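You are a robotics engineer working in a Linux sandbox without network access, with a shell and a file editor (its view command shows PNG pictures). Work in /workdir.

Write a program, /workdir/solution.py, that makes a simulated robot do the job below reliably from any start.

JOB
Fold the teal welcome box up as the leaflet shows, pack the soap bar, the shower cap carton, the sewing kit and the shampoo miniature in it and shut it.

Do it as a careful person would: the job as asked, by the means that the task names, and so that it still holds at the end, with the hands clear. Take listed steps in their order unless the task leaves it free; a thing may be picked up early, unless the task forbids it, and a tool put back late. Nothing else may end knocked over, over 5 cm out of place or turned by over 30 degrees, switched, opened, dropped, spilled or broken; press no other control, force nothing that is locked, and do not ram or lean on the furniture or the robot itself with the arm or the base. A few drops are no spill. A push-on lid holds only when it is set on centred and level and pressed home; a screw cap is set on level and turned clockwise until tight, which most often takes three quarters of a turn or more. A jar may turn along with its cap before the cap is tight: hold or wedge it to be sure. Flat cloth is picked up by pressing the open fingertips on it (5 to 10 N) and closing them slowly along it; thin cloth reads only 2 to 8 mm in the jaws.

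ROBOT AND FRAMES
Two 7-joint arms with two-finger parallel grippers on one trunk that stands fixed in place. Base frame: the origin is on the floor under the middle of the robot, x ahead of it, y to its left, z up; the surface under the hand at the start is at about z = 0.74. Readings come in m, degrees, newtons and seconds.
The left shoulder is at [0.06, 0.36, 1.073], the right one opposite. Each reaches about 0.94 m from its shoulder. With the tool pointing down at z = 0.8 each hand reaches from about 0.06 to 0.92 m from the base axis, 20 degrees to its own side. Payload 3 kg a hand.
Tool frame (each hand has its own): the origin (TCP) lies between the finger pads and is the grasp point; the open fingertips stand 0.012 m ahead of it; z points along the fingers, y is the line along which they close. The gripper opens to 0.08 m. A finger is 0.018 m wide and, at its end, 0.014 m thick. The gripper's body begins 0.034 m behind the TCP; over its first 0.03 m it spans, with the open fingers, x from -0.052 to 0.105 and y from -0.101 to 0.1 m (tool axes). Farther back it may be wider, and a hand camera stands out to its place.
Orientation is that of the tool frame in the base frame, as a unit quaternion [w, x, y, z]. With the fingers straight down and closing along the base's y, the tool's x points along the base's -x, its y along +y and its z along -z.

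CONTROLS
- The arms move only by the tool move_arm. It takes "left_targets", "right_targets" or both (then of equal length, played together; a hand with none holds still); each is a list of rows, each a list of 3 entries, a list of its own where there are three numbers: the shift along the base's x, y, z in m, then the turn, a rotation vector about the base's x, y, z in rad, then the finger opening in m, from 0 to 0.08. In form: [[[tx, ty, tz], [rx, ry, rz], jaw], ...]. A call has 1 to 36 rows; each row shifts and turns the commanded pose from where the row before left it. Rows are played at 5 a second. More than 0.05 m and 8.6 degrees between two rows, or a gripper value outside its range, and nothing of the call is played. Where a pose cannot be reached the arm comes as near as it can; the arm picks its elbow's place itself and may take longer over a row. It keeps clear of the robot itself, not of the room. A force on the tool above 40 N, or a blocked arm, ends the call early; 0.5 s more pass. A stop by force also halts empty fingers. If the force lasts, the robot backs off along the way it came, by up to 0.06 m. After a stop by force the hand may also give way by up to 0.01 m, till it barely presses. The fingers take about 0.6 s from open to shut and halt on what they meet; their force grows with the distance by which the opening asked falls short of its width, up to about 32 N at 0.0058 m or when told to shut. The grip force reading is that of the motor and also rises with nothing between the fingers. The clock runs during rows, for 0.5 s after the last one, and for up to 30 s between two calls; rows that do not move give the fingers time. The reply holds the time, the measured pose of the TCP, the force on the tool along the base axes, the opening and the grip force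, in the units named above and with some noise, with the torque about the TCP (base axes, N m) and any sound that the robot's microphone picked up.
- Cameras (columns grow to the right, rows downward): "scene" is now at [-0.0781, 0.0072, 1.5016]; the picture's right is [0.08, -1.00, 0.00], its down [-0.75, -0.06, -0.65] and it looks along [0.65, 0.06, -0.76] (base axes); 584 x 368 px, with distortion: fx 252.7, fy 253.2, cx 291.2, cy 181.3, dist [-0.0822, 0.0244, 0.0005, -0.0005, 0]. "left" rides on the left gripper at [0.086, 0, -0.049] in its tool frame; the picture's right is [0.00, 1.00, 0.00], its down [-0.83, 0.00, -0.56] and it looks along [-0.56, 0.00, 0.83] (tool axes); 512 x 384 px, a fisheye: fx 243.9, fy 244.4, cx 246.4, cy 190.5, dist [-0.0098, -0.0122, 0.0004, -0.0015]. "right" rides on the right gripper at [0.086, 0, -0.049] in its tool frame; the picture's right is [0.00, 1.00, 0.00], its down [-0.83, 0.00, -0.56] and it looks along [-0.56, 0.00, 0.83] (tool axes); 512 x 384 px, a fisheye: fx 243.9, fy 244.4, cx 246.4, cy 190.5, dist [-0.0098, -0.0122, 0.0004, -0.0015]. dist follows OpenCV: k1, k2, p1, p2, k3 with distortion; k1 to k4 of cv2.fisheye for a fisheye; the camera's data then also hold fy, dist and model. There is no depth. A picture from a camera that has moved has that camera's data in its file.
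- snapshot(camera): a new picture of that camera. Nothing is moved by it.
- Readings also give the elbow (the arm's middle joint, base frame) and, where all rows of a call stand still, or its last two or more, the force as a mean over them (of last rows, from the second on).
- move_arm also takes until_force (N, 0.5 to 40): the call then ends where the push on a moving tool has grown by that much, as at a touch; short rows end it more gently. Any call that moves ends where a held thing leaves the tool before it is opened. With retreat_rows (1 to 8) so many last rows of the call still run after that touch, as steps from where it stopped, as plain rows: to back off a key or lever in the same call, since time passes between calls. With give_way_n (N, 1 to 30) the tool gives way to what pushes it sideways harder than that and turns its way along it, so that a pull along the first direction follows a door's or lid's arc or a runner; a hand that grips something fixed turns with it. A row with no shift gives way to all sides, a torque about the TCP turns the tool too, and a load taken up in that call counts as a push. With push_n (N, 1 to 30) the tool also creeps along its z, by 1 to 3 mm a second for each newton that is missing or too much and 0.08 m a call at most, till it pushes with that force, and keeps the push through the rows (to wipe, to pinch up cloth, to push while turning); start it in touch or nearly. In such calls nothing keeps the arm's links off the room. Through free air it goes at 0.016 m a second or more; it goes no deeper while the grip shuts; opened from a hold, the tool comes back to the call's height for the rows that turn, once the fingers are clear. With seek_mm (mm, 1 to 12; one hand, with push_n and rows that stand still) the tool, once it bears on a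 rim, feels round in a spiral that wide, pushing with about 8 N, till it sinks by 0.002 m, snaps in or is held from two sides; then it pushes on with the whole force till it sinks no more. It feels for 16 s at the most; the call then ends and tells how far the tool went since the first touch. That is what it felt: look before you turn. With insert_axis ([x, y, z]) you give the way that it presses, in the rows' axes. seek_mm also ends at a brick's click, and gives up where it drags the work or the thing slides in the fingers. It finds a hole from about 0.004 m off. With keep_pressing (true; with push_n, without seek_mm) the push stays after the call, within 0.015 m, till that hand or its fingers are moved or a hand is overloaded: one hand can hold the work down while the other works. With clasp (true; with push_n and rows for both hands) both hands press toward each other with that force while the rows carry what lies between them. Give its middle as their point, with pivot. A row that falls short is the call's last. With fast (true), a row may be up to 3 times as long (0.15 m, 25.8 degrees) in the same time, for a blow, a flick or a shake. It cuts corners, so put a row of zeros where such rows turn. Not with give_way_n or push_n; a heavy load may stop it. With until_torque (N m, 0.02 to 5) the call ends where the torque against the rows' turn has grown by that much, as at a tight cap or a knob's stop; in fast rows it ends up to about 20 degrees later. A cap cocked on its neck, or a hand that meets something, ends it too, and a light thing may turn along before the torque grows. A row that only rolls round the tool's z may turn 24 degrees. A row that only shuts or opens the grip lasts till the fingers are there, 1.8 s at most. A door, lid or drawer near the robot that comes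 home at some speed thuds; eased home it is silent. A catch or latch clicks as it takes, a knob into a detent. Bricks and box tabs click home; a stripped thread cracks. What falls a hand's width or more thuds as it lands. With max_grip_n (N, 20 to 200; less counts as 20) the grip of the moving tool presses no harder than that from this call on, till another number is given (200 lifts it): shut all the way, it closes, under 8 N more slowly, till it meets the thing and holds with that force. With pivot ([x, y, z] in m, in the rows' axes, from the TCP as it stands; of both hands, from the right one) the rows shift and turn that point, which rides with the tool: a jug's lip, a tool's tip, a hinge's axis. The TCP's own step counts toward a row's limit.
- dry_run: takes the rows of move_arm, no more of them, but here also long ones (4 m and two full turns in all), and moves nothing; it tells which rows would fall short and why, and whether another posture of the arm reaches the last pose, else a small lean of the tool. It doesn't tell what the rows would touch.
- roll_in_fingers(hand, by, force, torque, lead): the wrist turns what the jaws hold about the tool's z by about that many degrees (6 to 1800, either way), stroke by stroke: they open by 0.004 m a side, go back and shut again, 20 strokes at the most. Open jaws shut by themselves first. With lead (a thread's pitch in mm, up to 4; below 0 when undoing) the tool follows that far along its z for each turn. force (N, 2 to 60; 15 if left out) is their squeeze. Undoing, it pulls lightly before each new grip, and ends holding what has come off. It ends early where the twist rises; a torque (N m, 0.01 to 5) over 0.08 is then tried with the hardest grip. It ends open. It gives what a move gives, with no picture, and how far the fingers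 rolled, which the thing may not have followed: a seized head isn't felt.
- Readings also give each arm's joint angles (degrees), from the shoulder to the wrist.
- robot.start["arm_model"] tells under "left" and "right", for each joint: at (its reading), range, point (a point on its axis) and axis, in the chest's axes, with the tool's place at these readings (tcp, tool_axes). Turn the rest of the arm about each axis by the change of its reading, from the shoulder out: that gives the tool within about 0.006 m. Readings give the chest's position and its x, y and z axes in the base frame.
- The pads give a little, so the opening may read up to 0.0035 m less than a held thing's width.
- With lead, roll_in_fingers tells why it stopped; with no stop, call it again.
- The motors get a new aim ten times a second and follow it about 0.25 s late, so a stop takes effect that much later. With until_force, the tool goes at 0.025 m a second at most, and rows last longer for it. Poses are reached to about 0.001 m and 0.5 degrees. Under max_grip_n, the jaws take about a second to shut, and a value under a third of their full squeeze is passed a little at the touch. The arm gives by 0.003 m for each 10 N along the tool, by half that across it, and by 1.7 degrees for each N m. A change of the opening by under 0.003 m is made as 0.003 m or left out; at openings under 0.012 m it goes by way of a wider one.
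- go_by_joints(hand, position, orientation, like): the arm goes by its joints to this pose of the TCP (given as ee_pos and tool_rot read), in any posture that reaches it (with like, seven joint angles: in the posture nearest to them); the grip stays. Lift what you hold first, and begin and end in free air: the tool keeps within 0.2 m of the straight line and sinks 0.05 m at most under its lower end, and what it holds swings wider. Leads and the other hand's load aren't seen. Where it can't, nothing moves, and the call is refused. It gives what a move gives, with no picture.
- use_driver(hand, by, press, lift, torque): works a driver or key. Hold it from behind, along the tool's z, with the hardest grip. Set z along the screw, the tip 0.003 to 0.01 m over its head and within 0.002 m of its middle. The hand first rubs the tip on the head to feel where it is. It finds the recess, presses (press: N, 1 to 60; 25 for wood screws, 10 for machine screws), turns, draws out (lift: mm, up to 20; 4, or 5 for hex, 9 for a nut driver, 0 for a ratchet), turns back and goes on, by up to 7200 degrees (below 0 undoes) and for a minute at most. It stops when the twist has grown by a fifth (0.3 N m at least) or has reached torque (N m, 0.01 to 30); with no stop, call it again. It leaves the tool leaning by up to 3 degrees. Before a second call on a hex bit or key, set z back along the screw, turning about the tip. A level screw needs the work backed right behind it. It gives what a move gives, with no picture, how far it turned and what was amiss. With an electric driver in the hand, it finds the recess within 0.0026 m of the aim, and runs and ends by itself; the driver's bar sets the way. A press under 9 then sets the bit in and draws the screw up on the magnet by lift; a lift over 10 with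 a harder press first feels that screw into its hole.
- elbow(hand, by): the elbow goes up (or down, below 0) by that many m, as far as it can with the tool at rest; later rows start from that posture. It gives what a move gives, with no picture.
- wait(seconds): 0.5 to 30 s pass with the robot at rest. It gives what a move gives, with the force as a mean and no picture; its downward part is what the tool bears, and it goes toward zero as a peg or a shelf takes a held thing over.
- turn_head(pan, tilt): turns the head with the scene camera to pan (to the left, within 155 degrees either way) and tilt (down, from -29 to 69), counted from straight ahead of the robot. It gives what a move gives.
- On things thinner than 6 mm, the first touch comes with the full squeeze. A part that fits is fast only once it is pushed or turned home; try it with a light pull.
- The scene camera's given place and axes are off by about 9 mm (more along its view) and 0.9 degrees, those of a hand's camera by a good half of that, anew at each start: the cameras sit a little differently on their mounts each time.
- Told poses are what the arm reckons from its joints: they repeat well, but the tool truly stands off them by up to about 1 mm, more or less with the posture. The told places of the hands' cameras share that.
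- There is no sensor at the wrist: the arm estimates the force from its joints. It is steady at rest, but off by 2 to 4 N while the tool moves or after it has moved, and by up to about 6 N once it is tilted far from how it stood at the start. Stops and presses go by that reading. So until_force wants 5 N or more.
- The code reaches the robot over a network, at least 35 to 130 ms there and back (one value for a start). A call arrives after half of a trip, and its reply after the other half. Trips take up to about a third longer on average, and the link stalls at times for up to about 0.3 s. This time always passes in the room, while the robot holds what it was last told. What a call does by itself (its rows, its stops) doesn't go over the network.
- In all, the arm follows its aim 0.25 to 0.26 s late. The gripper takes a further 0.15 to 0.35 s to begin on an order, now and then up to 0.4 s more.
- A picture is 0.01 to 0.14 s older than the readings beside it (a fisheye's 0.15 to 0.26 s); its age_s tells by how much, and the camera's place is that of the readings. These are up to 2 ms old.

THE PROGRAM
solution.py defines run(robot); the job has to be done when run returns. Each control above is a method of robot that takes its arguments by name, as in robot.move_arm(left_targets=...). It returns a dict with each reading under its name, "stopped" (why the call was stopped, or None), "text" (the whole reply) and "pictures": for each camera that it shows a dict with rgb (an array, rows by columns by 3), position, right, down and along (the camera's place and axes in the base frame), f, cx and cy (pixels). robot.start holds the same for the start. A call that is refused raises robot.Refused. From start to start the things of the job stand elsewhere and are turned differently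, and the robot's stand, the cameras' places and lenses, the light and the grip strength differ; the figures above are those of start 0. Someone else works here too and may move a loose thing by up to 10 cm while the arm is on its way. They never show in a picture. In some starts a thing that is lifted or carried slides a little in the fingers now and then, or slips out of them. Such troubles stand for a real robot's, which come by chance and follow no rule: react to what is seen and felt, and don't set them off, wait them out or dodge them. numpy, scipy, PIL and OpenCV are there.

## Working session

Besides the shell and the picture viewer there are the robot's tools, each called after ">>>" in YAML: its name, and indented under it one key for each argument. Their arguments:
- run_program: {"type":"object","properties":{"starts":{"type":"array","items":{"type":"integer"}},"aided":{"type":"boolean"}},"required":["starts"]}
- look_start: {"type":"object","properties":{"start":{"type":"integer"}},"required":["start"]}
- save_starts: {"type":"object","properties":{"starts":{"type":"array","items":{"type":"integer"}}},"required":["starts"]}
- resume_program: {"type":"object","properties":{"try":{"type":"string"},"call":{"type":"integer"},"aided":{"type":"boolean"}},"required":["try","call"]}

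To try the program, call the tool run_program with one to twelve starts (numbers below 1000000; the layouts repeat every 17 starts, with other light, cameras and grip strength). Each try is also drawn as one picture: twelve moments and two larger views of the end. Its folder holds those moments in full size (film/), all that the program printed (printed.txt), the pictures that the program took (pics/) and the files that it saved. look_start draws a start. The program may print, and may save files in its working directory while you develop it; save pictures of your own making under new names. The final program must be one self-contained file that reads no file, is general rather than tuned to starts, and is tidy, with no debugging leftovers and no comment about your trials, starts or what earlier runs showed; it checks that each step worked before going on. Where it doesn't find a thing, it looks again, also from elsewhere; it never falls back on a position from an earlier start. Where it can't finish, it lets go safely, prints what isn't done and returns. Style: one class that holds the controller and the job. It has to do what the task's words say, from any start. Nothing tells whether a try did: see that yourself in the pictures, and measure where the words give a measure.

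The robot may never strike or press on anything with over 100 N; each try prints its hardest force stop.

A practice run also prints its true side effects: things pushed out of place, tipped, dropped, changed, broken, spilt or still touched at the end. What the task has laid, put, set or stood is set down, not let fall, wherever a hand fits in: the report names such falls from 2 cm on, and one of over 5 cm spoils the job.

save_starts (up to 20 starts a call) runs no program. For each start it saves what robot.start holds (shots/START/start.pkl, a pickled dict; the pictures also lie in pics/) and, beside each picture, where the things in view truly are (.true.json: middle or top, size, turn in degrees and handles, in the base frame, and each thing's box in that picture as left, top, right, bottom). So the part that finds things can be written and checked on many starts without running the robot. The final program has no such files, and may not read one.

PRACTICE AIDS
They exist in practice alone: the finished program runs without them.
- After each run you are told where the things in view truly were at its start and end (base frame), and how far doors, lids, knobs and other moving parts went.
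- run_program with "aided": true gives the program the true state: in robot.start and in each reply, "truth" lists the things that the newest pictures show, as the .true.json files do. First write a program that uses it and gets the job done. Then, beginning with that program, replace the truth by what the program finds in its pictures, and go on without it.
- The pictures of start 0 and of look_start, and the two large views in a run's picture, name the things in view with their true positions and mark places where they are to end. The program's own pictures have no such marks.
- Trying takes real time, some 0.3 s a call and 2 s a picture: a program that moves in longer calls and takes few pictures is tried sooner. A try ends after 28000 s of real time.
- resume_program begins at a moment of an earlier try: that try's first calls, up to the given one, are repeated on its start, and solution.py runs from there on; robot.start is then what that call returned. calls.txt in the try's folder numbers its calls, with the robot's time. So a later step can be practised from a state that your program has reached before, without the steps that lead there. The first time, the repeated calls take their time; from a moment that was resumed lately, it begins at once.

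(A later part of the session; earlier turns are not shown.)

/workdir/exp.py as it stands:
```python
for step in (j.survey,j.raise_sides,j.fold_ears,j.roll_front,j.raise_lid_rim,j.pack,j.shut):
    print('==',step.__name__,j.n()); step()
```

```bash
cd /workdir; ls; wc -l solution.py dev.py exp.py fake.py; cat solution.py
```

```text
__pycache__
cal0.py
dev.py
exp.py
exp_lid1.py
exp_lid2.py
exp_lid3.py
fake.py
geo.py
lay.py
lib.py
log.txt
mk.py
old_solution.py
pics
place.py
runs
shots
solution.py
start0
tile.py
  728 solution.py
   70 dev.py
    2 exp.py
   34 fake.py
  834 total
import cv2
import numpy as np
from scipy import ndimage
from scipy.spatial.transform import Rotation

HANDS = ('left', 'right')
OTHER = {'left': 'right', 'right': 'left'}
SIGN = {'left': -1, 'right': 1}
TIP = 11.7
FINGER = 14.
SHOULDER = np.array([60., 360])
FLIP = np.diag([1., -1, -1])
WORKPLACE = np.array([540., -190, 200])
MAP_CORNER, MAP_CELLS, CELL = np.array([150., -750]), (190, 280), 5.
HALF_BLANK = [(0, -148), (45, -148), (90, -146), (125, -109), (136, -89), (138, -30), (138, 30), (136, 103), (125, 141), (125, 188),
              (75, 240), (25, 240)]
# Length, width, and the place in the box with the direction from which the thing is pushed there.
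ITEMS = {'soap bar': (54, 37, (62, 1, 0)),
         'shower cap carton': (60, 36, (-62, 1, 180)),
         'sewing kit': (56, 36, (0, -19, -90)),
         'shampoo miniature': (54, 32, (0, 21, -90))}


def rot(axis, deg):
    return Rotation.from_euler(axis, deg, degrees=True).as_matrix()


def sin(a):
    return np.sin(np.radians(a))


def cos(a):
    return np.cos(np.radians(a))


def ray(a):
    return np.array([cos(a), sin(a)])


def unit(v):
    return np.array(v) / np.linalg.norm(v)


def wrap(a):
    return (a + 180) % 360 - 180


def mirrored(points):
    return list(points) + [(-x, y) for x, y in points[::-1]]


def placed(points, poses):
    """Box-frame points in the table plane, for each of a stack of box poses."""
    x, y = np.transpose(points)
    X, Y, a = np.moveaxis(np.asarray(poses, float), -1, 0)[..., None]
    return np.stack([X + x * cos(a) - y * sin(a), Y + x * sin(a) + y * cos(a)], -1)


def project(pic, points):
    x, y, z = np.moveaxis((points - pic['origin']) @ pic['axes'], -1, 0)
    k = pic['dist']
    if pic['model'] == 'fisheye':
        r = np.hypot(x, y) + 1e-9
        t = np.minimum(np.arctan2(r, z), 1.6)
        scale = t * np.polyval([*k[3::-1], 1], t * t) / r
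        u, v = x * scale, y * scale
    else:
        a, b = x / np.maximum(z, 1), y / np.maximum(z, 1)
        r2 = a * a + b * b
        scale = np.polyval([k[4], k[1], k[0], 1], np.minimum(r2, 2.5))
        u = a * scale + 2 * k[2] * a * b + k[3] * (r2 + 2 * a * a)
        v = b * scale + 2 * k[3] * a * b + k[2] * (r2 + 2 * b * b)
    return np.stack([pic['f'] * u + pic['cx'], pic['fy'] * v + pic['cy']], -1)


def sample(image, pixels):
    return cv2.remap(image, pixels.astype(np.float32), None, cv2.INTER_LINEAR)


class Job:
    """Lengths are in mm, angles in degrees. The box frame has x along the walls' length and y toward the lid."""

    def __init__(self, robot):
        self.robot = robot
        self.last = robot.start
        self.table = 740.4
        self.p, self.R = {}, {}
        self.jaw = {h: float(np.clip(self.width(h), 0, 80)) for h in HANDS}
        self.sync()
        self.box = None
        self.angle = {}
        self.seen = {}
        self.maps = {}

    # ---- readings

    def pos(self, h):
        return np.array(self.last[h + '_ee_pos']) * 1000

    def ori(self, h):
        w, x, y, z = self.last[h + '_tool_rot']
        return Rotation.from_quat([x, y, z, w]).as_matrix()

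    def force(self, h):
        return np.array(self.last[h + '_ft_force'])

    def width(self, h):
        return self.last[h + '_grip_width'] * 1000

    def squeeze(self, h):
        return self.last[h + '_grasp_force']

    def sync(self):
        for h in HANDS:
            self.p[h], self.R[h] = self.pos(h), self.ori(h)

    # ---- motion

    def play(self, tracks, step=30., turn=8., **options):
        """Plays {hand: [(position, rotation, jaw), ...]}, where None keeps a value, and tells whether it got to the end."""
        rows = {h: [] for h in tracks}
        now = {h: (self.p[h], self.R[h], self.jaw[h]) for h in tracks}
        for i in range(max(map(len, tracks.values()))):
            legs, n = {}, 1
            for h, track in tracks.items():
                goal = track[min(i, len(track) - 1)]
                goal = tuple(a if a is not None else b for a, b in zip(goal, now[h]))
                d = goal[0] - now[h][0]
                w = Rotation.from_matrix(goal[1] @ now[h][1].T).as_rotvec()
                legs[h], now[h] = (d, w, goal[2]), goal
                n = max(n, int(np.ceil(max(np.linalg.norm(d) / step, np.degrees(np.linalg.norm(w)) / turn) - 1e-6)))
            for h, (d, w, jaw) in legs.items():
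                rows[h] += [[(d / n / 1000).tolist(), (w / n).tolist(), float(jaw) / 1000]] * n
        for i in range(0, len(next(iter(rows.values()))), 36):
            self.last = self.robot.move_arm(**{h + '_targets': r[i:i + 36] for h, r in rows.items()}, **options)
            self.note()
            done = not self.last['stopped'] and 'out of reach' not in self.last['text']
            if not done:
                break
        for h in tracks:
            self.p[h], self.R[h], self.jaw[h] = now[h]
        if not done:
            self.sync()
        return done

    def follow(self, h, track, **options):
        if not self.play({h: track}, **options) or np.linalg.norm(self.pos(h) - self.p[h]) > 20:
            raise RuntimeError('the %s hand was stopped' % h)

    def shift(self, h, d, **options):
        return self.play({h: [(self.p[h] + np.array(d, float), None, None)]}, **options)

    def grip(self, h, jaw, **options):
        self.play({h: [(None, None, jaw)]}, **options)

    def wait(self, seconds):
        self.last = self.robot.wait(seconds=seconds)

    def arm(self, h, q):
        """Tool positions, rotations and Jacobians (m, rad) for a stack of postures."""
        model, start = self.robot.start['arm_model'][h], self.robot.start
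        R, t = np.tile(np.eye(3), (len(q), 1, 1)), np.tile(start['chest position'], (len(q), 1))
        axes, points = [], []
        for i in range(7):
            axes.append(R @ unit(model['axis'][i]))
            points.append(R @ model['point'][i] + t)
            turn = Rotation.from_rotvec(axes[i] * np.radians(q[:, i:i + 1] - model['at'][i])).as_matrix()
            R, t = turn @ R, np.einsum('nij,nj->ni', turn, t - points[i]) + points[i]
        p = R @ model['tcp'] + t
        J = np.stack([np.c_[np.cross(a, p - o), 0.3 * a] for a, o in zip(axes, points)], 2)
        return p, R @ np.transpose(model['tool_axes']), J

    def solve(self, h, q, p, R, rounds, free=np.ones(7)):
        for _ in range(rounds):
            at, M, J = self.arm(h, q)
            J = J * free
            miss = np.c_[p / 1000 - at, 0.3 * Rotation.from_matrix(R @ M.transpose(0, 2, 1)).as_rotvec()]
            step = np.einsum('nij,ni->nj', J, np.linalg.solve(J @ J.transpose(0, 2, 1) + 2e-4 * np.eye(6), miss[..., None])[..., 0])
            q = q + np.degrees(step) / np.maximum(1, 3 * np.abs(step).max(1, keepdims=True))
        return q, np.linalg.norm(miss, axis=1) * 1000

    def posture(self, h, poses):
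        """The joint angles at the first pose from which the arm follows all poses with the most room, and that room."""
        side = -SIGN[h]
        low, high = np.transpose(self.robot.start['arm_model'][h]['range'])
        p, R = poses[0][:2]
        bearing = np.degrees(np.arctan2(p[1] - side * SHOULDER[1], p[0] - SHOULDER[0]))
        out = np.arange(-20., 61, 10)
        roll = wrap(side * (np.degrees(np.arctan2(R[1, 0], R[0, 0])) - bearing) - 135) - 45
        q = np.array([[-side * bearing - o, 35, o, 120, o, 40, roll] for o in out])
        q, _ = self.solve(h, q, p, R, 14, np.arange(7) > 0)
        q[:, 6] = wrap(q[:, 6] + 45) - 45
        first, room = q, np.full(len(q), 30.)
        for goal, M in (pose[:2] for pose in poses):
            w = Rotation.from_matrix(M @ R.T).as_rotvec()
            n = int(max(np.linalg.norm(goal - p) / 60, np.linalg.norm(w) / 0.3)) + 1
            for k in np.arange(1, n + 1) / n:
                q, miss = self.solve(h, q, p + (goal - p) * k, Rotation.from_rotvec(w * k).as_matrix() @ R, 4)
                room = np.min([room, (q - low).min(1), (high - q).min(1), 20 + 0.4 * q[:, 5], 130 - abs(q[:, 4]), q[:, 3] - 25, 30 - 10 * miss], 0)
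            p, R = goal, M
        best = np.argmax(room - 0.1 * abs(out - 10))
        return first[best], room[best]

    def best_spin(self, h, az, poses):
        """The spin that closes the jaws along az with the most room for the arm, by choice with the camera toward the robot."""
        return max((90, -90), key=lambda spin: self.posture(h, poses(spin))[1] - cos(self.box[2] + az + spin))

    def hover(self, h, *poses, height=130):
        """Up and across to above the first pose, in a posture that suits all of them."""
        p, R, jaw = poses[0]
        above = np.r_[p[:2], max(p[2], self.table + height)]
        joints, room = self.posture(h, [(above, R), *poses])
        self.shift(h, [0, 0, max(0, self.table + height - self.p[h][2])], max_grip_n=200)
        x, y, z, w = Rotation.from_matrix(R).as_quat()
        try:
            self.last = self.robot.go_by_joints(hand=h, position=(above / 1000).tolist(), orientation=[w, x, y, z], like=joints.tolist())
        except self.robot.Refused as why:
            raise RuntimeError(why)
        self.note()
        self.posed(h, joints, room)
        self.p[h], self.R[h] = above, R
        if self.last['stopped']:
            self.sync()
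            raise RuntimeError('the %s hand was stopped on its way' % h)
        if jaw is not None and abs(jaw - self.jaw[h]) > 1:
            self.grip(h, jaw)

    def travel(self, h, *poses):
        self.hover(h, *poses)
        self.follow(h, poses[:1], step=20)

    def park(self, h):
        home = np.array([450., -SIGN[h] * 450, self.table + 240])
        if np.linalg.norm(self.pos(h) - home) > 10:
            self.hover(h, (home, rot('z', 180) @ FLIP, 80))

    # ---- box frame

    def world(self, x, y, z):
        return np.r_[self.box[:2], self.table] + rot('z', self.box[2]) @ np.array([x, y, z], float)

    def local(self, p):
        return rot('z', self.box[2]).T @ (p - np.r_[self.box[:2], self.table])

    def at(self, xyz, az, lean=0., spin=0., inward=0., jaw=None):
        """Fingers down with the hand's top leaning toward az, where spin 0 has the camera. The point of the fingertips' plane that lies
        `inward` of the tool's axis, away from az, comes to xyz."""
        leaning = rot('z', self.box[2] + az) @ rot('y', lean)
        return self.world(*xyz) - leaning @ [-inward, 0, -TIP], leaning @ rot('z', spin) @ FLIP, jaw

    # ---- seeing

    def picture(self, camera):
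        pic = dict(self.robot.snapshot(camera=camera)['pictures'][camera])
        pic.update(origin=np.array(pic['position']) * 1000, axes=np.transpose([pic['right'], pic['down'], pic['along']]))
        return pic

    def view(self, h, xy, side=180, height=160, aside=0):
        """Brings the hand's camera over xy, on the given side of the hand."""
        self.hover(h, (np.r_[xy + 45 * ray(side) + aside * ray(side + 90), self.table + height], rot('z', side) @ FLIP, 80))
        return self.picture(h)

    def locate(self, h, *names):
        raise NotImplementedError

    def chart(self, pic, pose):
        """Maps the distances to the table's edge, to whatever lies on it and to what stands at its rim; pic shows the blank at pose."""
        grid = MAP_CORNER + CELL * np.moveaxis(np.indices(MAP_CELLS), 0, -1)
        rgb = sample(pic['rgb'], project(pic, np.dstack([grid + pose[:2] - self.box[:2], np.full(MAP_CELLS, self.table)]))) + 1.
        warmth = (rgb[..., 0] - rgb[..., 2]) / rgb.sum(2)
        blank = np.zeros(MAP_CELLS, np.uint8)
        cv2.fillPoly(blank, [np.int32((placed(mirrored(HALF_BLANK), self.box) - MAP_CORNER)[:, ::-1] / CELL + 0.5)], 1)
        gap = ndimage.distance_transform_edt(1 - blank) * CELL
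        near = (gap > 15) & (gap < 60)
        wood = ndimage.binary_opening((warmth > 0.62 * np.median(warmth[near])) & (rgb.sum(2) > 0.5 * np.median(rgb.sum(2)[near])), iterations=3)
        labels = ndimage.label(wood | (gap < 12))[0]
        wood &= labels == labels[blank > 0][0]
        table = np.zeros(MAP_CELLS, np.uint8)
        cv2.fillConvexPoly(table, cv2.convexHull(np.int32(np.argwhere(wood)[:, ::-1])), 1)
        things = ndimage.binary_opening((table > 0) & ~wood & (gap > 12), iterations=5)
        labels = ndimage.label(things)[0]
        tall = things & np.isin(labels, labels[ndimage.binary_dilation(table == 0, iterations=3, border_value=1)])
        for name, free in (('edge', ndimage.binary_erosion(table, iterations=4)), ('things', ~things), ('tall', ~tall)):
            self.maps[name] = CELL * (ndimage.distance_transform_edt(free) - ndimage.distance_transform_edt(~free))

    def crowding(self, name, points, poses, margin):
        """How far the worst of the box-frame points falls short of the margin in a map, for each of the box poses."""
        cells = np.clip(np.int32((placed(points, poses) - MAP_CORNER) / CELL + 0.5), 0, np.subtract(MAP_CELLS, 1))
        return np.maximum(0, margin - self.maps[name][cells[..., 0], cells[..., 1]].min(-1))

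    # ---- handling card

    def hold(self, h, xy, az, lean=30, jaw=70, force=26, z=3):
        """Presses the card on the table with the fingertips' outer edges."""
        self.travel(h, self.at((*xy, z + 9), az, lean, 0, -8.7, jaw))
        self.play({h: [self.at((*xy, z - 4), az, lean, 0, -8.7)]}, step=2)
        for _ in range(6):
            miss = self.force(h) - [0, 0, force]
            if np.linalg.norm(miss) < 4:
                break
            self.shift(h, np.clip(miss * [0.25, 0.25, 0.33], -5, 5), step=2)

    def release(self, h, height=80):
        self.play({h: [(self.pos(h) + [0, 0, 2], None, None)]}, step=6)
        self.shift(h, [0, 0, height])

    def fold_panel(self, h, hinge, az, length, start, angle, push):
        """One finger pins the card behind the crease while the other's pad takes the panel from start to angle."""
        out = np.r_[ray(az), 0]
        flat = angle < 50
        start *= not flat
        crease = heel = min(64, (76 if flat else 89) - length * cos(start))
        overlap = 1.7 if flat else min(length * sin(start) - 2, 11)
        jaw = heel + length - FINGER if flat else 80
        level, bias = 0, np.array([0., 0, -7])
        self.trace = []

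        def brush(r, z):
            return self.at(np.r_[hinge, z + FINGER * sin(4)] + out * r, az, 4, spin, -jaw / 2, jaw)

        def pose(lean, width, load=1.):
            p, R, _ = self.at(np.r_[hinge, 3 + level] - out * heel, az, lean, spin, width / 2 + FINGER)
            return p + load * bias, R, jaw

        def edge(a, slack=0.):
            """The lean and the opening that hold the panel at a."""
            r, z = crease + length * cos(a) + 1.5 * sin(a), length * sin(a) - (0 if flat else 1.5 + 1.5 * cos(a))
< truncated lines 356-444 >
...gs', low, poses, 15) ** 2
                + self.crowding('tall', high, poses, 15) ** 2 + (0.01 if s else 0.15) * (shifts ** 2).sum(1))
        return poses[np.argmin(cost)]

    def route(self, s, goal):
        """Box poses from here to the goal that keep clear: a slide, a turn about the blank's middle, and a slide."""
        here, there = placed([(0, 45)], [self.box, goal])[:, 0]
        turn = wrap(goal[2] - self.box[2])
        t = np.linspace(0, 1, 21)
        routes = []
        for way in (turn, turn - np.copysign(360, turn)):
            yaw = self.box[2] + way * np.interp(t, [0.2, 0.8], [0, 1])
            for via in there + np.moveaxis(np.mgrid[-120:121:30, -150:121:30], 0, -1).reshape(-1, 2):
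                middle = np.transpose([np.interp(t, [0, 0.2, 0.8, 1], [a, b, b, c]) for a, b, c in zip(here, via, there)])
                routes.append(np.c_[middle - 45 * ray(yaw + 90).T, yaw])
        routes = np.array(routes)
        hand = [(197 * s, 32), (197 * s, -32), (96 * s, 115), (96 * s, -115)]
        cost = (self.crowding('things', mirrored(HALF_BLANK), routes, 25) ** 2 + self.crowding('tall', hand, routes, 25) ** 2
                + 0.1 * self.crowding('edge', [(0, 45)], routes, 120) ** 2).sum(1)
        return routes[np.argmin(cost + np.linalg.norm(np.diff(routes, axis=1), axis=2).sum(1))]

    def slide(self, s, goal):
        """Takes the box by its upright side s and slides it to the goal, with a new grip where the wrist's turn runs out."""
        h, az = 'right', 90 - 90 * s

        def track(spin):
            poses = [(np.r_[placed([(96.5 * s, 0)], pose)[0], self.table + 25 + TIP], rot('z', pose[2] + az + spin) @ FLIP, None) for pose in route]
            return [(poses[0][0] - [0, 0, 3], poses[0][1], None)] + poses + [(poses[-1][0] - [0, 0, 3], poses[-1][1], None)]

        for tries_left in range(5, -1, -1):
            if np.linalg.norm(goal[:2] - self.box[:2]) < 12 and abs(wrap(goal[2] - self.box[2])) < 5:
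                return
            if not tries_left:
                raise RuntimeError('the box could not be brought to a handy place')
            route = self.route(s, goal)
            while len(route) > 8 and max(self.posture(h, track(spin))[1] for spin in (90, -90)) < 12:
                route = route[:-3]
            poses = track(self.best_spin(h, az, track))
            self.travel(h, poses[0][:2] + (36,), *poses)
            self.grip(h, 0, max_grip_n=20)
            if 1.2 < self.width(h) < 5 and self.play({h: poses}, step=15, turn=5):
                self.box = route[-1]
            self.grip(h, 36)
            self.locate(h, 'left side', 'right side')

    def fold_ear(self, h, s, t, angle):
        """Sweeps an ear round its crease with the shut fingers; s and t are the signs of its x and y."""
        def pose(a, z):
            face = np.clip(a + 25, -10, 120)
            az = np.degrees(np.arctan2(t * sin(face), s * cos(face)))
            return self.at((s * (97.5 - 40 * sin(a)), t * (56 + 40 * cos(a)), z), az, np.interp(a, [0, 90], [8, 15]), 0, 0, 0)

        sweep = [pose(a, np.interp(a, [-10, 70, angle], [9, 16, 7])) for a in np.linspace(-65, angle, 26)]
        self.travel(h, *sweep[::5])
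        self.follow(h, sweep, step=8)
        self.wait(10)
        self.follow(h, [pose(a, 7) for a in np.linspace(angle, 50, 6)[1:]] + [pose(50, 70)], step=12)

    def front(self, q, lean, inward, jaw):
        """A pose at the front wall's middle, jaws across it; q is the distance out from its crease and the height."""
        return self.at((0, -59.2 - q[0], q[1]), -90, lean, self.front_spin, inward, jaw)

    def raise_front(self):
        """Pushes the kinked front up with the back of a finger, then lays the inner wall over with the fingertips."""
        h = 'left'

        def face(wall, top, bend, s):
            return [0, 1.5] + 41 * ray(wall) + 6.9 * ray(wall + top) + s * ray(wall + bend) + 1.5 * ray(wall + bend - 90)

        def behind(wall, bend, lean, lift, gap=0):
            q = face(wall, max(bend / 2, bend - 14), bend, 38.9) - 6 * ray(max(90, wall + bend)) + gap * ray(wall) + [0, lift]
            return self.front(q, lean, 20.5, 13)

        rise = [behind(*row) for row in ((0, 20, 6, 0), (6, 34, 6, 0), (16, 42, 8, 4), (30, 46, 10, 9), (45, 48, 12, 12), (60, 50, 15, 12),
                                         (75, 50, 18, 8), (88, 50, 20, 2), (92, 55, 22, 0))]
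        self.hold('right', (0, 88), 90)
        self.travel(h, behind(0, 16, 6, 0, 10), *rise[::4], self.front((-4, 6), -12, 0, 0))
        self.follow(h, rise, step=5)
        self.log('up', h)
        self.follow(h, [self.front(face(91, top, bend, 33) - [0, down], 89 - bend, 20.5, 13)
                        for top, bend, down in ((42, 68, 1), (50, 78, 3), (58, 88, 5))], step=3)
        self.log('flat', h)
        for bend, s, lean, down, clear in ((86, 21, 2, 0, 14), (92, 23, 10, 0, 14), (105, 25, 10, 1, 7), (120, 28, 8, 1, 4),
                                           (135, 31, 4, 1, 3), (142, 36, 0, 1, 3)):
            q = face(91, 90, bend, s)
            jaw = (clear - q[0]) / cos(lean)
            self.pinch(q - [0, down], lean, jaw / 2, jaw)
            self.log('pinch %d' % bend, h)
            if bend == 120:
                self.release('right')
                self.park('right')

    def pinch(self, q, lean, inward, jaw):
        """A step of the fingers at the front, with time for the jaws to follow."""
        track = [self.front(q, lean + d, inward, jaw) for d in (0.1, -0.1, 0.1, 0)]
        if not any(self.play({'left': track}, step=3, max_grip_n=20) for _ in range(2)):
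            raise RuntimeError('the fingers were stopped at the front wall')

    def lock_front(self):
        """Pinches the inner wall shut at its foot, then pushes it down until its tabs click into the slots."""
        h = 'left'
        for jaw in (26, 22, 18, 14, 10, 0):
            self.pinch((1.5 - max(jaw, 10), 5.5), 0, max(jaw, 10) / 2, jaw)
        self.log('shut', h)
        for jaw in (13, 16):
            self.pinch((-3.4, 5.5), 0, 0, jaw)
        self.pinch((-3.4, 12), 0, 0, 16)
        self.pinch((-3.4, 12), 0, 0, 0)
        self.log('again', h)
        for z, lean in ((6, 0), (5, -4), (4, -8), (3, -12), (2, -15)):
            self.pinch((-3.4, z), lean, 0, 0)
            self.log('push %d' % z, h)
            if 'click' in self.last['text']:
                break
        self.play({h: [self.front((-3.4, 11), 0, 0, 0)]}, step=3)
        self.grip(h, 45)

    # ---- the job

    def survey(self):
        for h in HANDS:
            self.park(h)
        pic = self.picture('scene')
        self.find_box(pic)
        pose = self.box.copy()
        self.calibrate('right')
        self.chart(pic, pose)

    def raise_sides(self):
        def hindrance(s):
            room = max(self.posture('right', [self.at((96 * s, 0, 10), 90 - 90 * s, lean, spin) for lean in (4, -30)])[1] for spin in (90, -90))
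            return (self.crowding('edge', [(160 * s, 0)], self.box, 15) + self.crowding('things', [(170 * s, 0)], self.box, 20)
                    + self.crowding('tall', [(207 * s, 32), (207 * s, -32), (96 * s, 115), (96 * s, -115)], self.box, 40) + 30 - room)

        first, second = sorted(SIGN, key=lambda side: hindrance(SIGN[side]) - 10 * self.angle[side + ' side'] - SIGN[side])
        for side, goal in ((first, self.workplace(SIGN[second])), (second, self.workplace())):
            s = SIGN[side]
            self.set_panel('right', [side + ' side'], 91, (96.5 * s, 0), 90 - 90 * s, 41.2, push=4)
            self.slide(s, goal)
        self.park('right')
        self.calibrate('left')
        self.park('left')

    def fold_ears(self):
        for h, end, t, angle, y in (('right', 'back', 1, 122, -128), ('left', 'front', -1, 124, 140)):
            names = {'%s %s ear' % (side, end): s for side, s in SIGN.items()}
            self.hold(OTHER[h], (0, y), -90 * t)
            for more in (0, 5, 10, None):
                todo = [name for name in names if self.angle[name] < (78 if t > 0 else 83)]
                if not todo:
                    break
                if more is None:
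                    raise RuntimeError('the %s does not stay in' % todo[0])
                for name in todo:
                    self.fold_ear(h, names[name], t, angle + more)
                self.locate(h, *todo)
            if t > 0:
                self.release(OTHER[h])

    def roll_front(self):
        self.front_spin = min((90, -90), key=lambda spin: cos(self.box[2] - 90 + spin))
        self.set_panel('left', ['inner wall', 'wall top'], 19, (0, -100.2), -90, 45.8)
        self.release('right')
        self.hover('left', self.front((110, 130), 6, 0, 13))
        self.raise_front()
        self.lock_front()
        self.locate('left', 'front wall', 'wall top', 'inner wall')
        if self.angle['wall top'] < 76 or self.angle['front wall'] < 84:
            raise RuntimeError('the tabs did not lock')
        self.park('left')

    def raise_lid_rim(self):
        self.locate('right')
        for side, s in SIGN.items():
            self.set_panel('right', [side + ' lid wing'], 93, (92.5 * s, 165), 90 - 90 * s, 32.2)
        self.set_panel('right', ['lid flap'], 55, (0, 208.4), 90, 31.6)
        self.park('right')

    def pack_item(self, name):
        """Takes a thing by its width, sets it down where the fingers fit and pushes it on to its place."""
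        h = 'left'
        _, width, (x, y, az) = ITEMS[name]
        spot = np.array([x, y]) - 19 * ray(az)

        def grasp(z, jaw=None):
            return np.r_[item[:2], self.table + z + TIP], rot('z', item[2] + flip) @ FLIP, jaw

        def inside(back, z, jaw=None):
            return self.at((*(spot - back * ray(az)), z), az, 0, spin, 0, jaw)

        item = self.seek(name)
        options = {}
        for flip in (0, 180):
            for spin in (90, -90):
                turn = abs(wrap(self.box[2] + az + spin - item[2] - flip))
                options[flip, spin] = self.posture(h, [grasp(10), inside(0, 10)])[1] - turn / 30
        flip, spin = max(options, key=options.get)
        self.hover(h, grasp(50, width + 22), grasp(10), inside(0, 10))
        for _ in range(4):
            self.follow(h, [grasp(50)])
            before, item = item, self.spot(self.picture(h), name)
            if item is None:
                raise RuntimeError('the %s is gone' % name)
            item[2] = before[2] + wrap(2 * (item[2] - before[2])) / 2
            if np.linalg.norm(item[:2] - before[:2]) < 6:
                break
        self.follow(h, [grasp(50), grasp(28)])
        self.follow(h, [grasp(9.5)], step=3, until_force=10)
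        self.grip(h, 0, max_grip_n=20)
        self.log('grasp', h)
        if abs(self.width(h) - width) > 5:
            raise RuntimeError('the %s was missed' % name)
        end = inside(0, 57.5)
        way = end[0][:2] - item[:2]
        near = item[:2] + way * max(0, 1 - 170 / np.linalg.norm(way))
        self.follow(h, [grasp(38), (np.r_[near, self.table + 38 + TIP], end[1], None), (np.r_[near, end[0][2]], None, None), end], step=20)
        self.play({h: [inside(0, 24)]}, step=5, until_force=8)
        self.log('over', h)
        self.play({h: [inside(0, 7.5)]}, step=1.5, until_force=6)
        self.log('down', h)
        self.grip(h, width + 7)
        behind = width / 2 + FINGER + 3
        self.follow(h, [inside(0, 30)], max_grip_n=200)
        self.follow(h, [inside(behind + 5, 30, 0)], step=8)
        self.follow(h, [inside(behind + 5, 9), inside(behind - 21, 9), inside(behind - 15, 9), inside(behind - 15, 70)], step=5)
        self.log('pushed', h)

    def pack(self):
        for name in ITEMS:
            self.pack_item(name)
        self.locate('left')

    def shut(self):
        """The left hand holds the front while the right raises the lid by its flap and pushes it over. With the right's rear finger as a
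        stop behind the box, the left tucks the flap in; its spring then keeps the lid shut."""
        h = 'right'

        def lid(t, r, above=0.):
            bend = max(min(t / 2, 10), t - 90)
            return [59.1, 1.5] + 40.9 * ray(t - bend) + r * ray(t) + above * ray(t - 90)

        def clamp(t, flap, jaw=None):
            return self.at((0, *(lid(t, 108.4) + 12 * ray(t + flap))), 90, 90 - t - flap, spin, 0, jaw)

        def push(t):
            if t < 72:
                return self.at((0, *(lid(t, 109.9, 1.5) - 20 * ray(72))), 90, 37, spin, 40, 52)
            if t < 143:
                return self.at((0, *lid(t, np.interp(t, [72, 100, 143], [90, 85, 56]), 1.5)), 90, 37, spin, 40, 52)
            return self.at((0, *lid(t, 42, 1.5)), 90, 37, spin, 26, 52)

        def pivot(lean):
            return self.at((0, 61.6, 27), 90, lean, spin, -26, 52)

        def tuck(y, z):
            return self.at((0, y, z), -90, 45, 0, 8.7, 50)

        def path():
            return [clamp(0, 75, 40), clamp(65, 62), push(30), push(90), push(160), pivot(22)]

        rooms = {}
        for spin in (90, -90):
            rooms[spin] = self.posture(h, path())[1]
        spin = max(rooms, key=rooms.get)
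        self.hold('left', (0, -56), -90, lean=45, jaw=50, force=20, z=45)
        self.travel(h, *path())
        self.grip(h, 0, max_grip_n=20)
        self.follow(h, [clamp(t, 75 - t / 5) for t in range(5, 66, 5)])
        self.wait(8)
        self.follow(h, [clamp(t, 62) for t in range(60, 29, -5)])
        self.grip(h, 52)
        self.shift(h, self.ori(h) @ [0, 0, -35])
        p, R, _ = push(30)
        p = p + rot('z', self.box[2]) @ [0, 25, 0]
        self.follow(h, [(p + [0, 0, 80], R, None), (p, R, None)])
        self.follow(h, [push(t) for t in (*range(30, 143, 4), 145, 148)])
        self.log('over')
        self.release('left', 0)
        self.follow('left', [tuck(-90, 75), tuck(-90, 100)])
        self.follow(h, [push(t) for t in (152, 156, 158)])
        self.follow('left', [tuck(-74, 95), tuck(-59, 79)], step=10)
        self.follow('left', [tuck(-56.5, 76), tuck(-48.5, 69.5), tuck(-42.7, 67.6), tuck(-38.5, 67.6)], step=2)
        self.log('tucked')
        self.play({h: [pivot(lean) for lean in (35, 33, 31, 29)], 'left': [tuck(-39, 64.6), tuck(-39.5, 62.6)]})
        self.log('down')
        self.follow('left', [tuck(-50, 62.6)], step=2)
        self.follow('left', [tuck(-110, 115)])
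        self.follow(h, [pivot(lean) for lean in (27, 25, 23)])
        self.log('lid', h)
        self.shift(h, rot('z', self.box[2]) @ [0, 5, 16], step=2)
        self.log('off', h)
        self.park(h)
        self.hold('left', (0, -59), -90, lean=0, force=12, z=45)
        self.log('pressed', 'left')
        self.release('left')
        self.locate('left', 'back wall', 'lid')
        self.park('left')

    def note(self):
        pass

    def log(self, *a):
        pass

    def posed(self, *a):
        pass


def run(robot):
    import sys
    sys.path.insert(0, '/workdir')
    import dev
    dev.main(Job, robot)
```

```bash
cd /workdir; cat dev.py; echo ------; cat exp.py; echo ------; cat fake.py; echo -----
```

```text
import numpy as np, traceback, pickle, time, builtins, os
from lib import rz
np.set_printoptions(precision=1, suppress=True, linewidth=160)
AB={'left side':'LS','right side':'RS','left front ear':'lfe','right front ear':'rfe','left back ear':'lbe','right back ear':'rbe','front wall':'FW','wall top':'WT','inner wall':'IW','back wall':'BW','lid':'LID','left lid wing':'lw','right lid wing':'rw','lid flap':'FLAP'}
PIV={'right side':(96.5,0),'left side':(-96.5,0),'back wall':(0,59.1),'front wall':(0,-59.2),'':(0,0)}
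def named(truth): return {t['name'].replace('teal welcome box','').strip():t for t in truth}
def pose_of(T):
    A=[];P=[]
    for n,q in PIV.items():
        if n in T: A.append(q); P.append(np.array(T[n].get('pivot',T[n]['centre'])[:2])*1000)
    if len(A)<2 and '' not in T: return None
    A=np.array(A);P=np.array(P); yaw=T['']['yaw'] if '' in T else 0
    if len(A)>2 or '' not in T:
        a=A-A.mean(0); p=P-P.mean(0); yaw=np.degrees(np.arctan2((a[:,0]*p[:,1]-a[:,1]*p[:,0]).sum(),(a*p).sum()))
    return np.r_[(P-A@rz(yaw)[:2,:2].T).mean(0),yaw]
def make(Job):
    class Dev(Job):
        def note(s):
            for l in s.last['text'].split('\n'):
                if l and not l.startswith(('time_s','left_','right_','chest','head','left joints','right joints','stops so')) and 'changed by as much' not in l: print('   !',s.n(),l[:130])
        def posed(s,h,q,room):
            got=np.array(s.last[h+'_joint angles'])
            if room<12 or abs(got-q).max()>25: print('   posture',s.n(),[f.name for f in traceback.extract_stack()[-5:-2] if f.name not in('travel','<module>')],h,q.round(),'room %.0f'%room,got.round())
        def n(s): return '#%d'%(s.n0+s.robot._c[0])
        def picture(s,cam):
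            pic=Job.picture(s,cam); s.T=named(s.robot.reply.get('truth',[])); s.pic=pic; return pic
        def more(s,names):
            for cam in ('scene','left','right'):
                if cam!=s.cam and (pose_of(s.T) is None or any(n not in s.T for n in names)): s.T={**named(s.robot.snapshot(camera=cam)['truth']),**s.T}
        def keep(s,kind,**k):
            with open('looks.pkl','ab') as f: pickle.dump(dict(kind=kind,n=s.n(),pic=s.pic,T=s.T,box=None if s.box is None else s.box.copy(),angle=dict(s.angle),known=dict(s.known),**k),f)
        def show(s,tag):
            b=pose_of(s.T); ch={a:s.T[n]['now'] for n,a in AB.items() if n in s.T and abs(s.T[n]['now']-s.shown.get(a,0))>1.4}; s.shown.update(ch)
            print(s.n(),tag,'|',b if b is None else '%.0f,%.0f,%.0f'%tuple(b),' '.join('%s=%.0f'%c for c in ch.items()))
        def take(s,h,names,kind):
            s.cam=h; s.more(names); s.known.update({n:s.T[n]['now'] for n in AB if n in s.T}); s.keep(kind,h=h,names=names)
            s.box=pose_of(s.T); s.angle.update(s.known); s.show(kind+' '+','.join(AB[n] for n in names)+' '+' '.join(getattr(s,'trace',[]))); s.trace=[]
        def find_box(s,pic): s.take('scene',(),'find')
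        def calibrate(s,h):
            for side,aside,z in ((120,-50,170),(270,-50,200),(190,50,160)):
                s.view(h,s.box[:2],side if h=='right' else 360-side,z,aside*(1 if h=='right' else -1)); s.take(h,(),'cal')
        def locate(s,h,*names):
            s.view(h,s.world(0,0,0)[:2] if not any('lid ' in n for n in names) else s.world(0,100,0)[:2]); s.take(h,names,'locate')
        def spot(s,pic,name):
            s.cam='left'; s.keep('item',name=name); s.more([name])
            if name not in s.T: return None
            t=s.T[name]; print(s.n(),name,t['centre'],t['yaw'],t['tilt']); return np.array([t['centre'][0]*1000,t['centre'][1]*1000,t['yaw']])
        def seek(s,name):
            s.view('left',np.array([600.,200]),height=200); return s.spot(s.pic,name)
        def log(s,tag,h=None):
            B=rz(s.box[2]); out=''
            for k in ([h] if h else ('left','right')):
                out+=' %s %s F%s w%.1f g%.0f'%(k[0].upper(),s.local(s.pos(k)+s.ori(k)@[0,0,11.7]),np.int32(np.round(B.T@s.force(k))),s.width(k),s.squeeze(k))
            s.T=named(s.robot.snapshot(camera='scene').get('truth',[])); s.show(tag+out)
    return Dev
class Count:
    def __init__(s,r): s._r=r; s._c=[0]; s.start=r.start; s.Refused=r.Refused
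    def __getattr__(s,k):
        f=getattr(s._r,k)
        def g(**kw): s._c[0]+=1; s.reply=f(**kw); return s.reply
        return g
def main(Job,robot):
    f=open('log.txt','w'); p=builtins.print
    def pr(*a,**k): p(*a,**k,file=f); f.flush()
    builtins.print=pr
    j=make(Job)(Count(robot)); j.shown={}; j.n0=0; j.angle={n:0 for n in AB}; j.known=dict(j.angle); t0=time.time()
    import traceback
    try: exec(open('/workdir/exp.py').read(),dict(j=j,np=np,**{k:v for k,v in Job.__init__.__globals__.items() if k not in('np',)}))
    except Exception as e: print(repr(e),[(f.name,f.lineno) for f in traceback.extract_tb(e.__traceback__)[1:]])
    print('end',j.n(),j.last['time_s'],'real %.0f'%(time.time()-t0)); builtins.print=p
------
for step in (j.survey,j.raise_sides,j.fold_ears,j.roll_front,j.raise_lid_rim,j.pack,j.shut):
    print('==',step.__name__,j.n()); step()
------
"""Dry check of exp.py against a robot that only follows its rows."""
import pickle,numpy as np,sys,lib,dev,solution,lay,os
from scipy.spatial.transform import Rotation as Rot
N=int(sys.argv[1]) if len(sys.argv)>1 else 9
class F:
    Refused=RuntimeError
    def __init__(s):
        s.start=pickle.load(open(f'shots/{N}/start.pkl','rb')); s.d=dict(s.start); s.d['text']='';s.d['stopped']=None
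        s.d['truth']=list(lay.things(N).values())
    def move_arm(s,**k):
        s.d=dict(s.d)
        for h in('left','right'):
            for t,w,j in k.get(h+'_targets',[]):
                assert np.linalg.norm(t)<=.05 and np.degrees(np.linalg.norm(w))<=8.6 and 0<=j<=.08,(t,w,j)
                s.d[h+'_ee_pos']=list(np.add(s.d[h+'_ee_pos'],t)); s.d[h+'_tool_rot']=lib.R2q(Rot.from_rotvec(w).as_matrix()@lib.q2R(s.d[h+'_tool_rot'])); s.d[h+'_grip_width']=max(j,s.least); s.d[h+'_grasp_force']=10; s.d[h+'_ft_force']=[0,0,25]
        return s.d
    least=0.0027
    def go_by_joints(s,hand,position,orientation,like):
        s.d=dict(s.d); s.d[hand+'_ee_pos']=position; s.d[hand+'_tool_rot']=orientation; s.d[hand+'_joint angles']=like; return s.d
    def __getattr__(s,k): return lambda **kw: s.d
f=F(); make=dev.make
def make2(Job):
    D=make(Job)
    class E(D):
        def take(s,h,names,kind):
            if s.box is None: s.box=dev.pose_of(s.T)
            for n in names: s.angle[n]=14 if s.angle[n]<5 and 'ear' not in n and len(names)<3 else 92
            print(s.n(),kind,names,s.box)
        def keep(s,*a,**k): pass
        def pack_item(s,n): f.least=0.035; D.pack_item(s,n); f.least=0.0027
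    return E
dev.make=make2
dev.main(solution.Job,f)
L=open('log.txt').read().split('\n'); print('\n'.join([l for l in L if 'posture' in l]+L[-3:]))
-----
```

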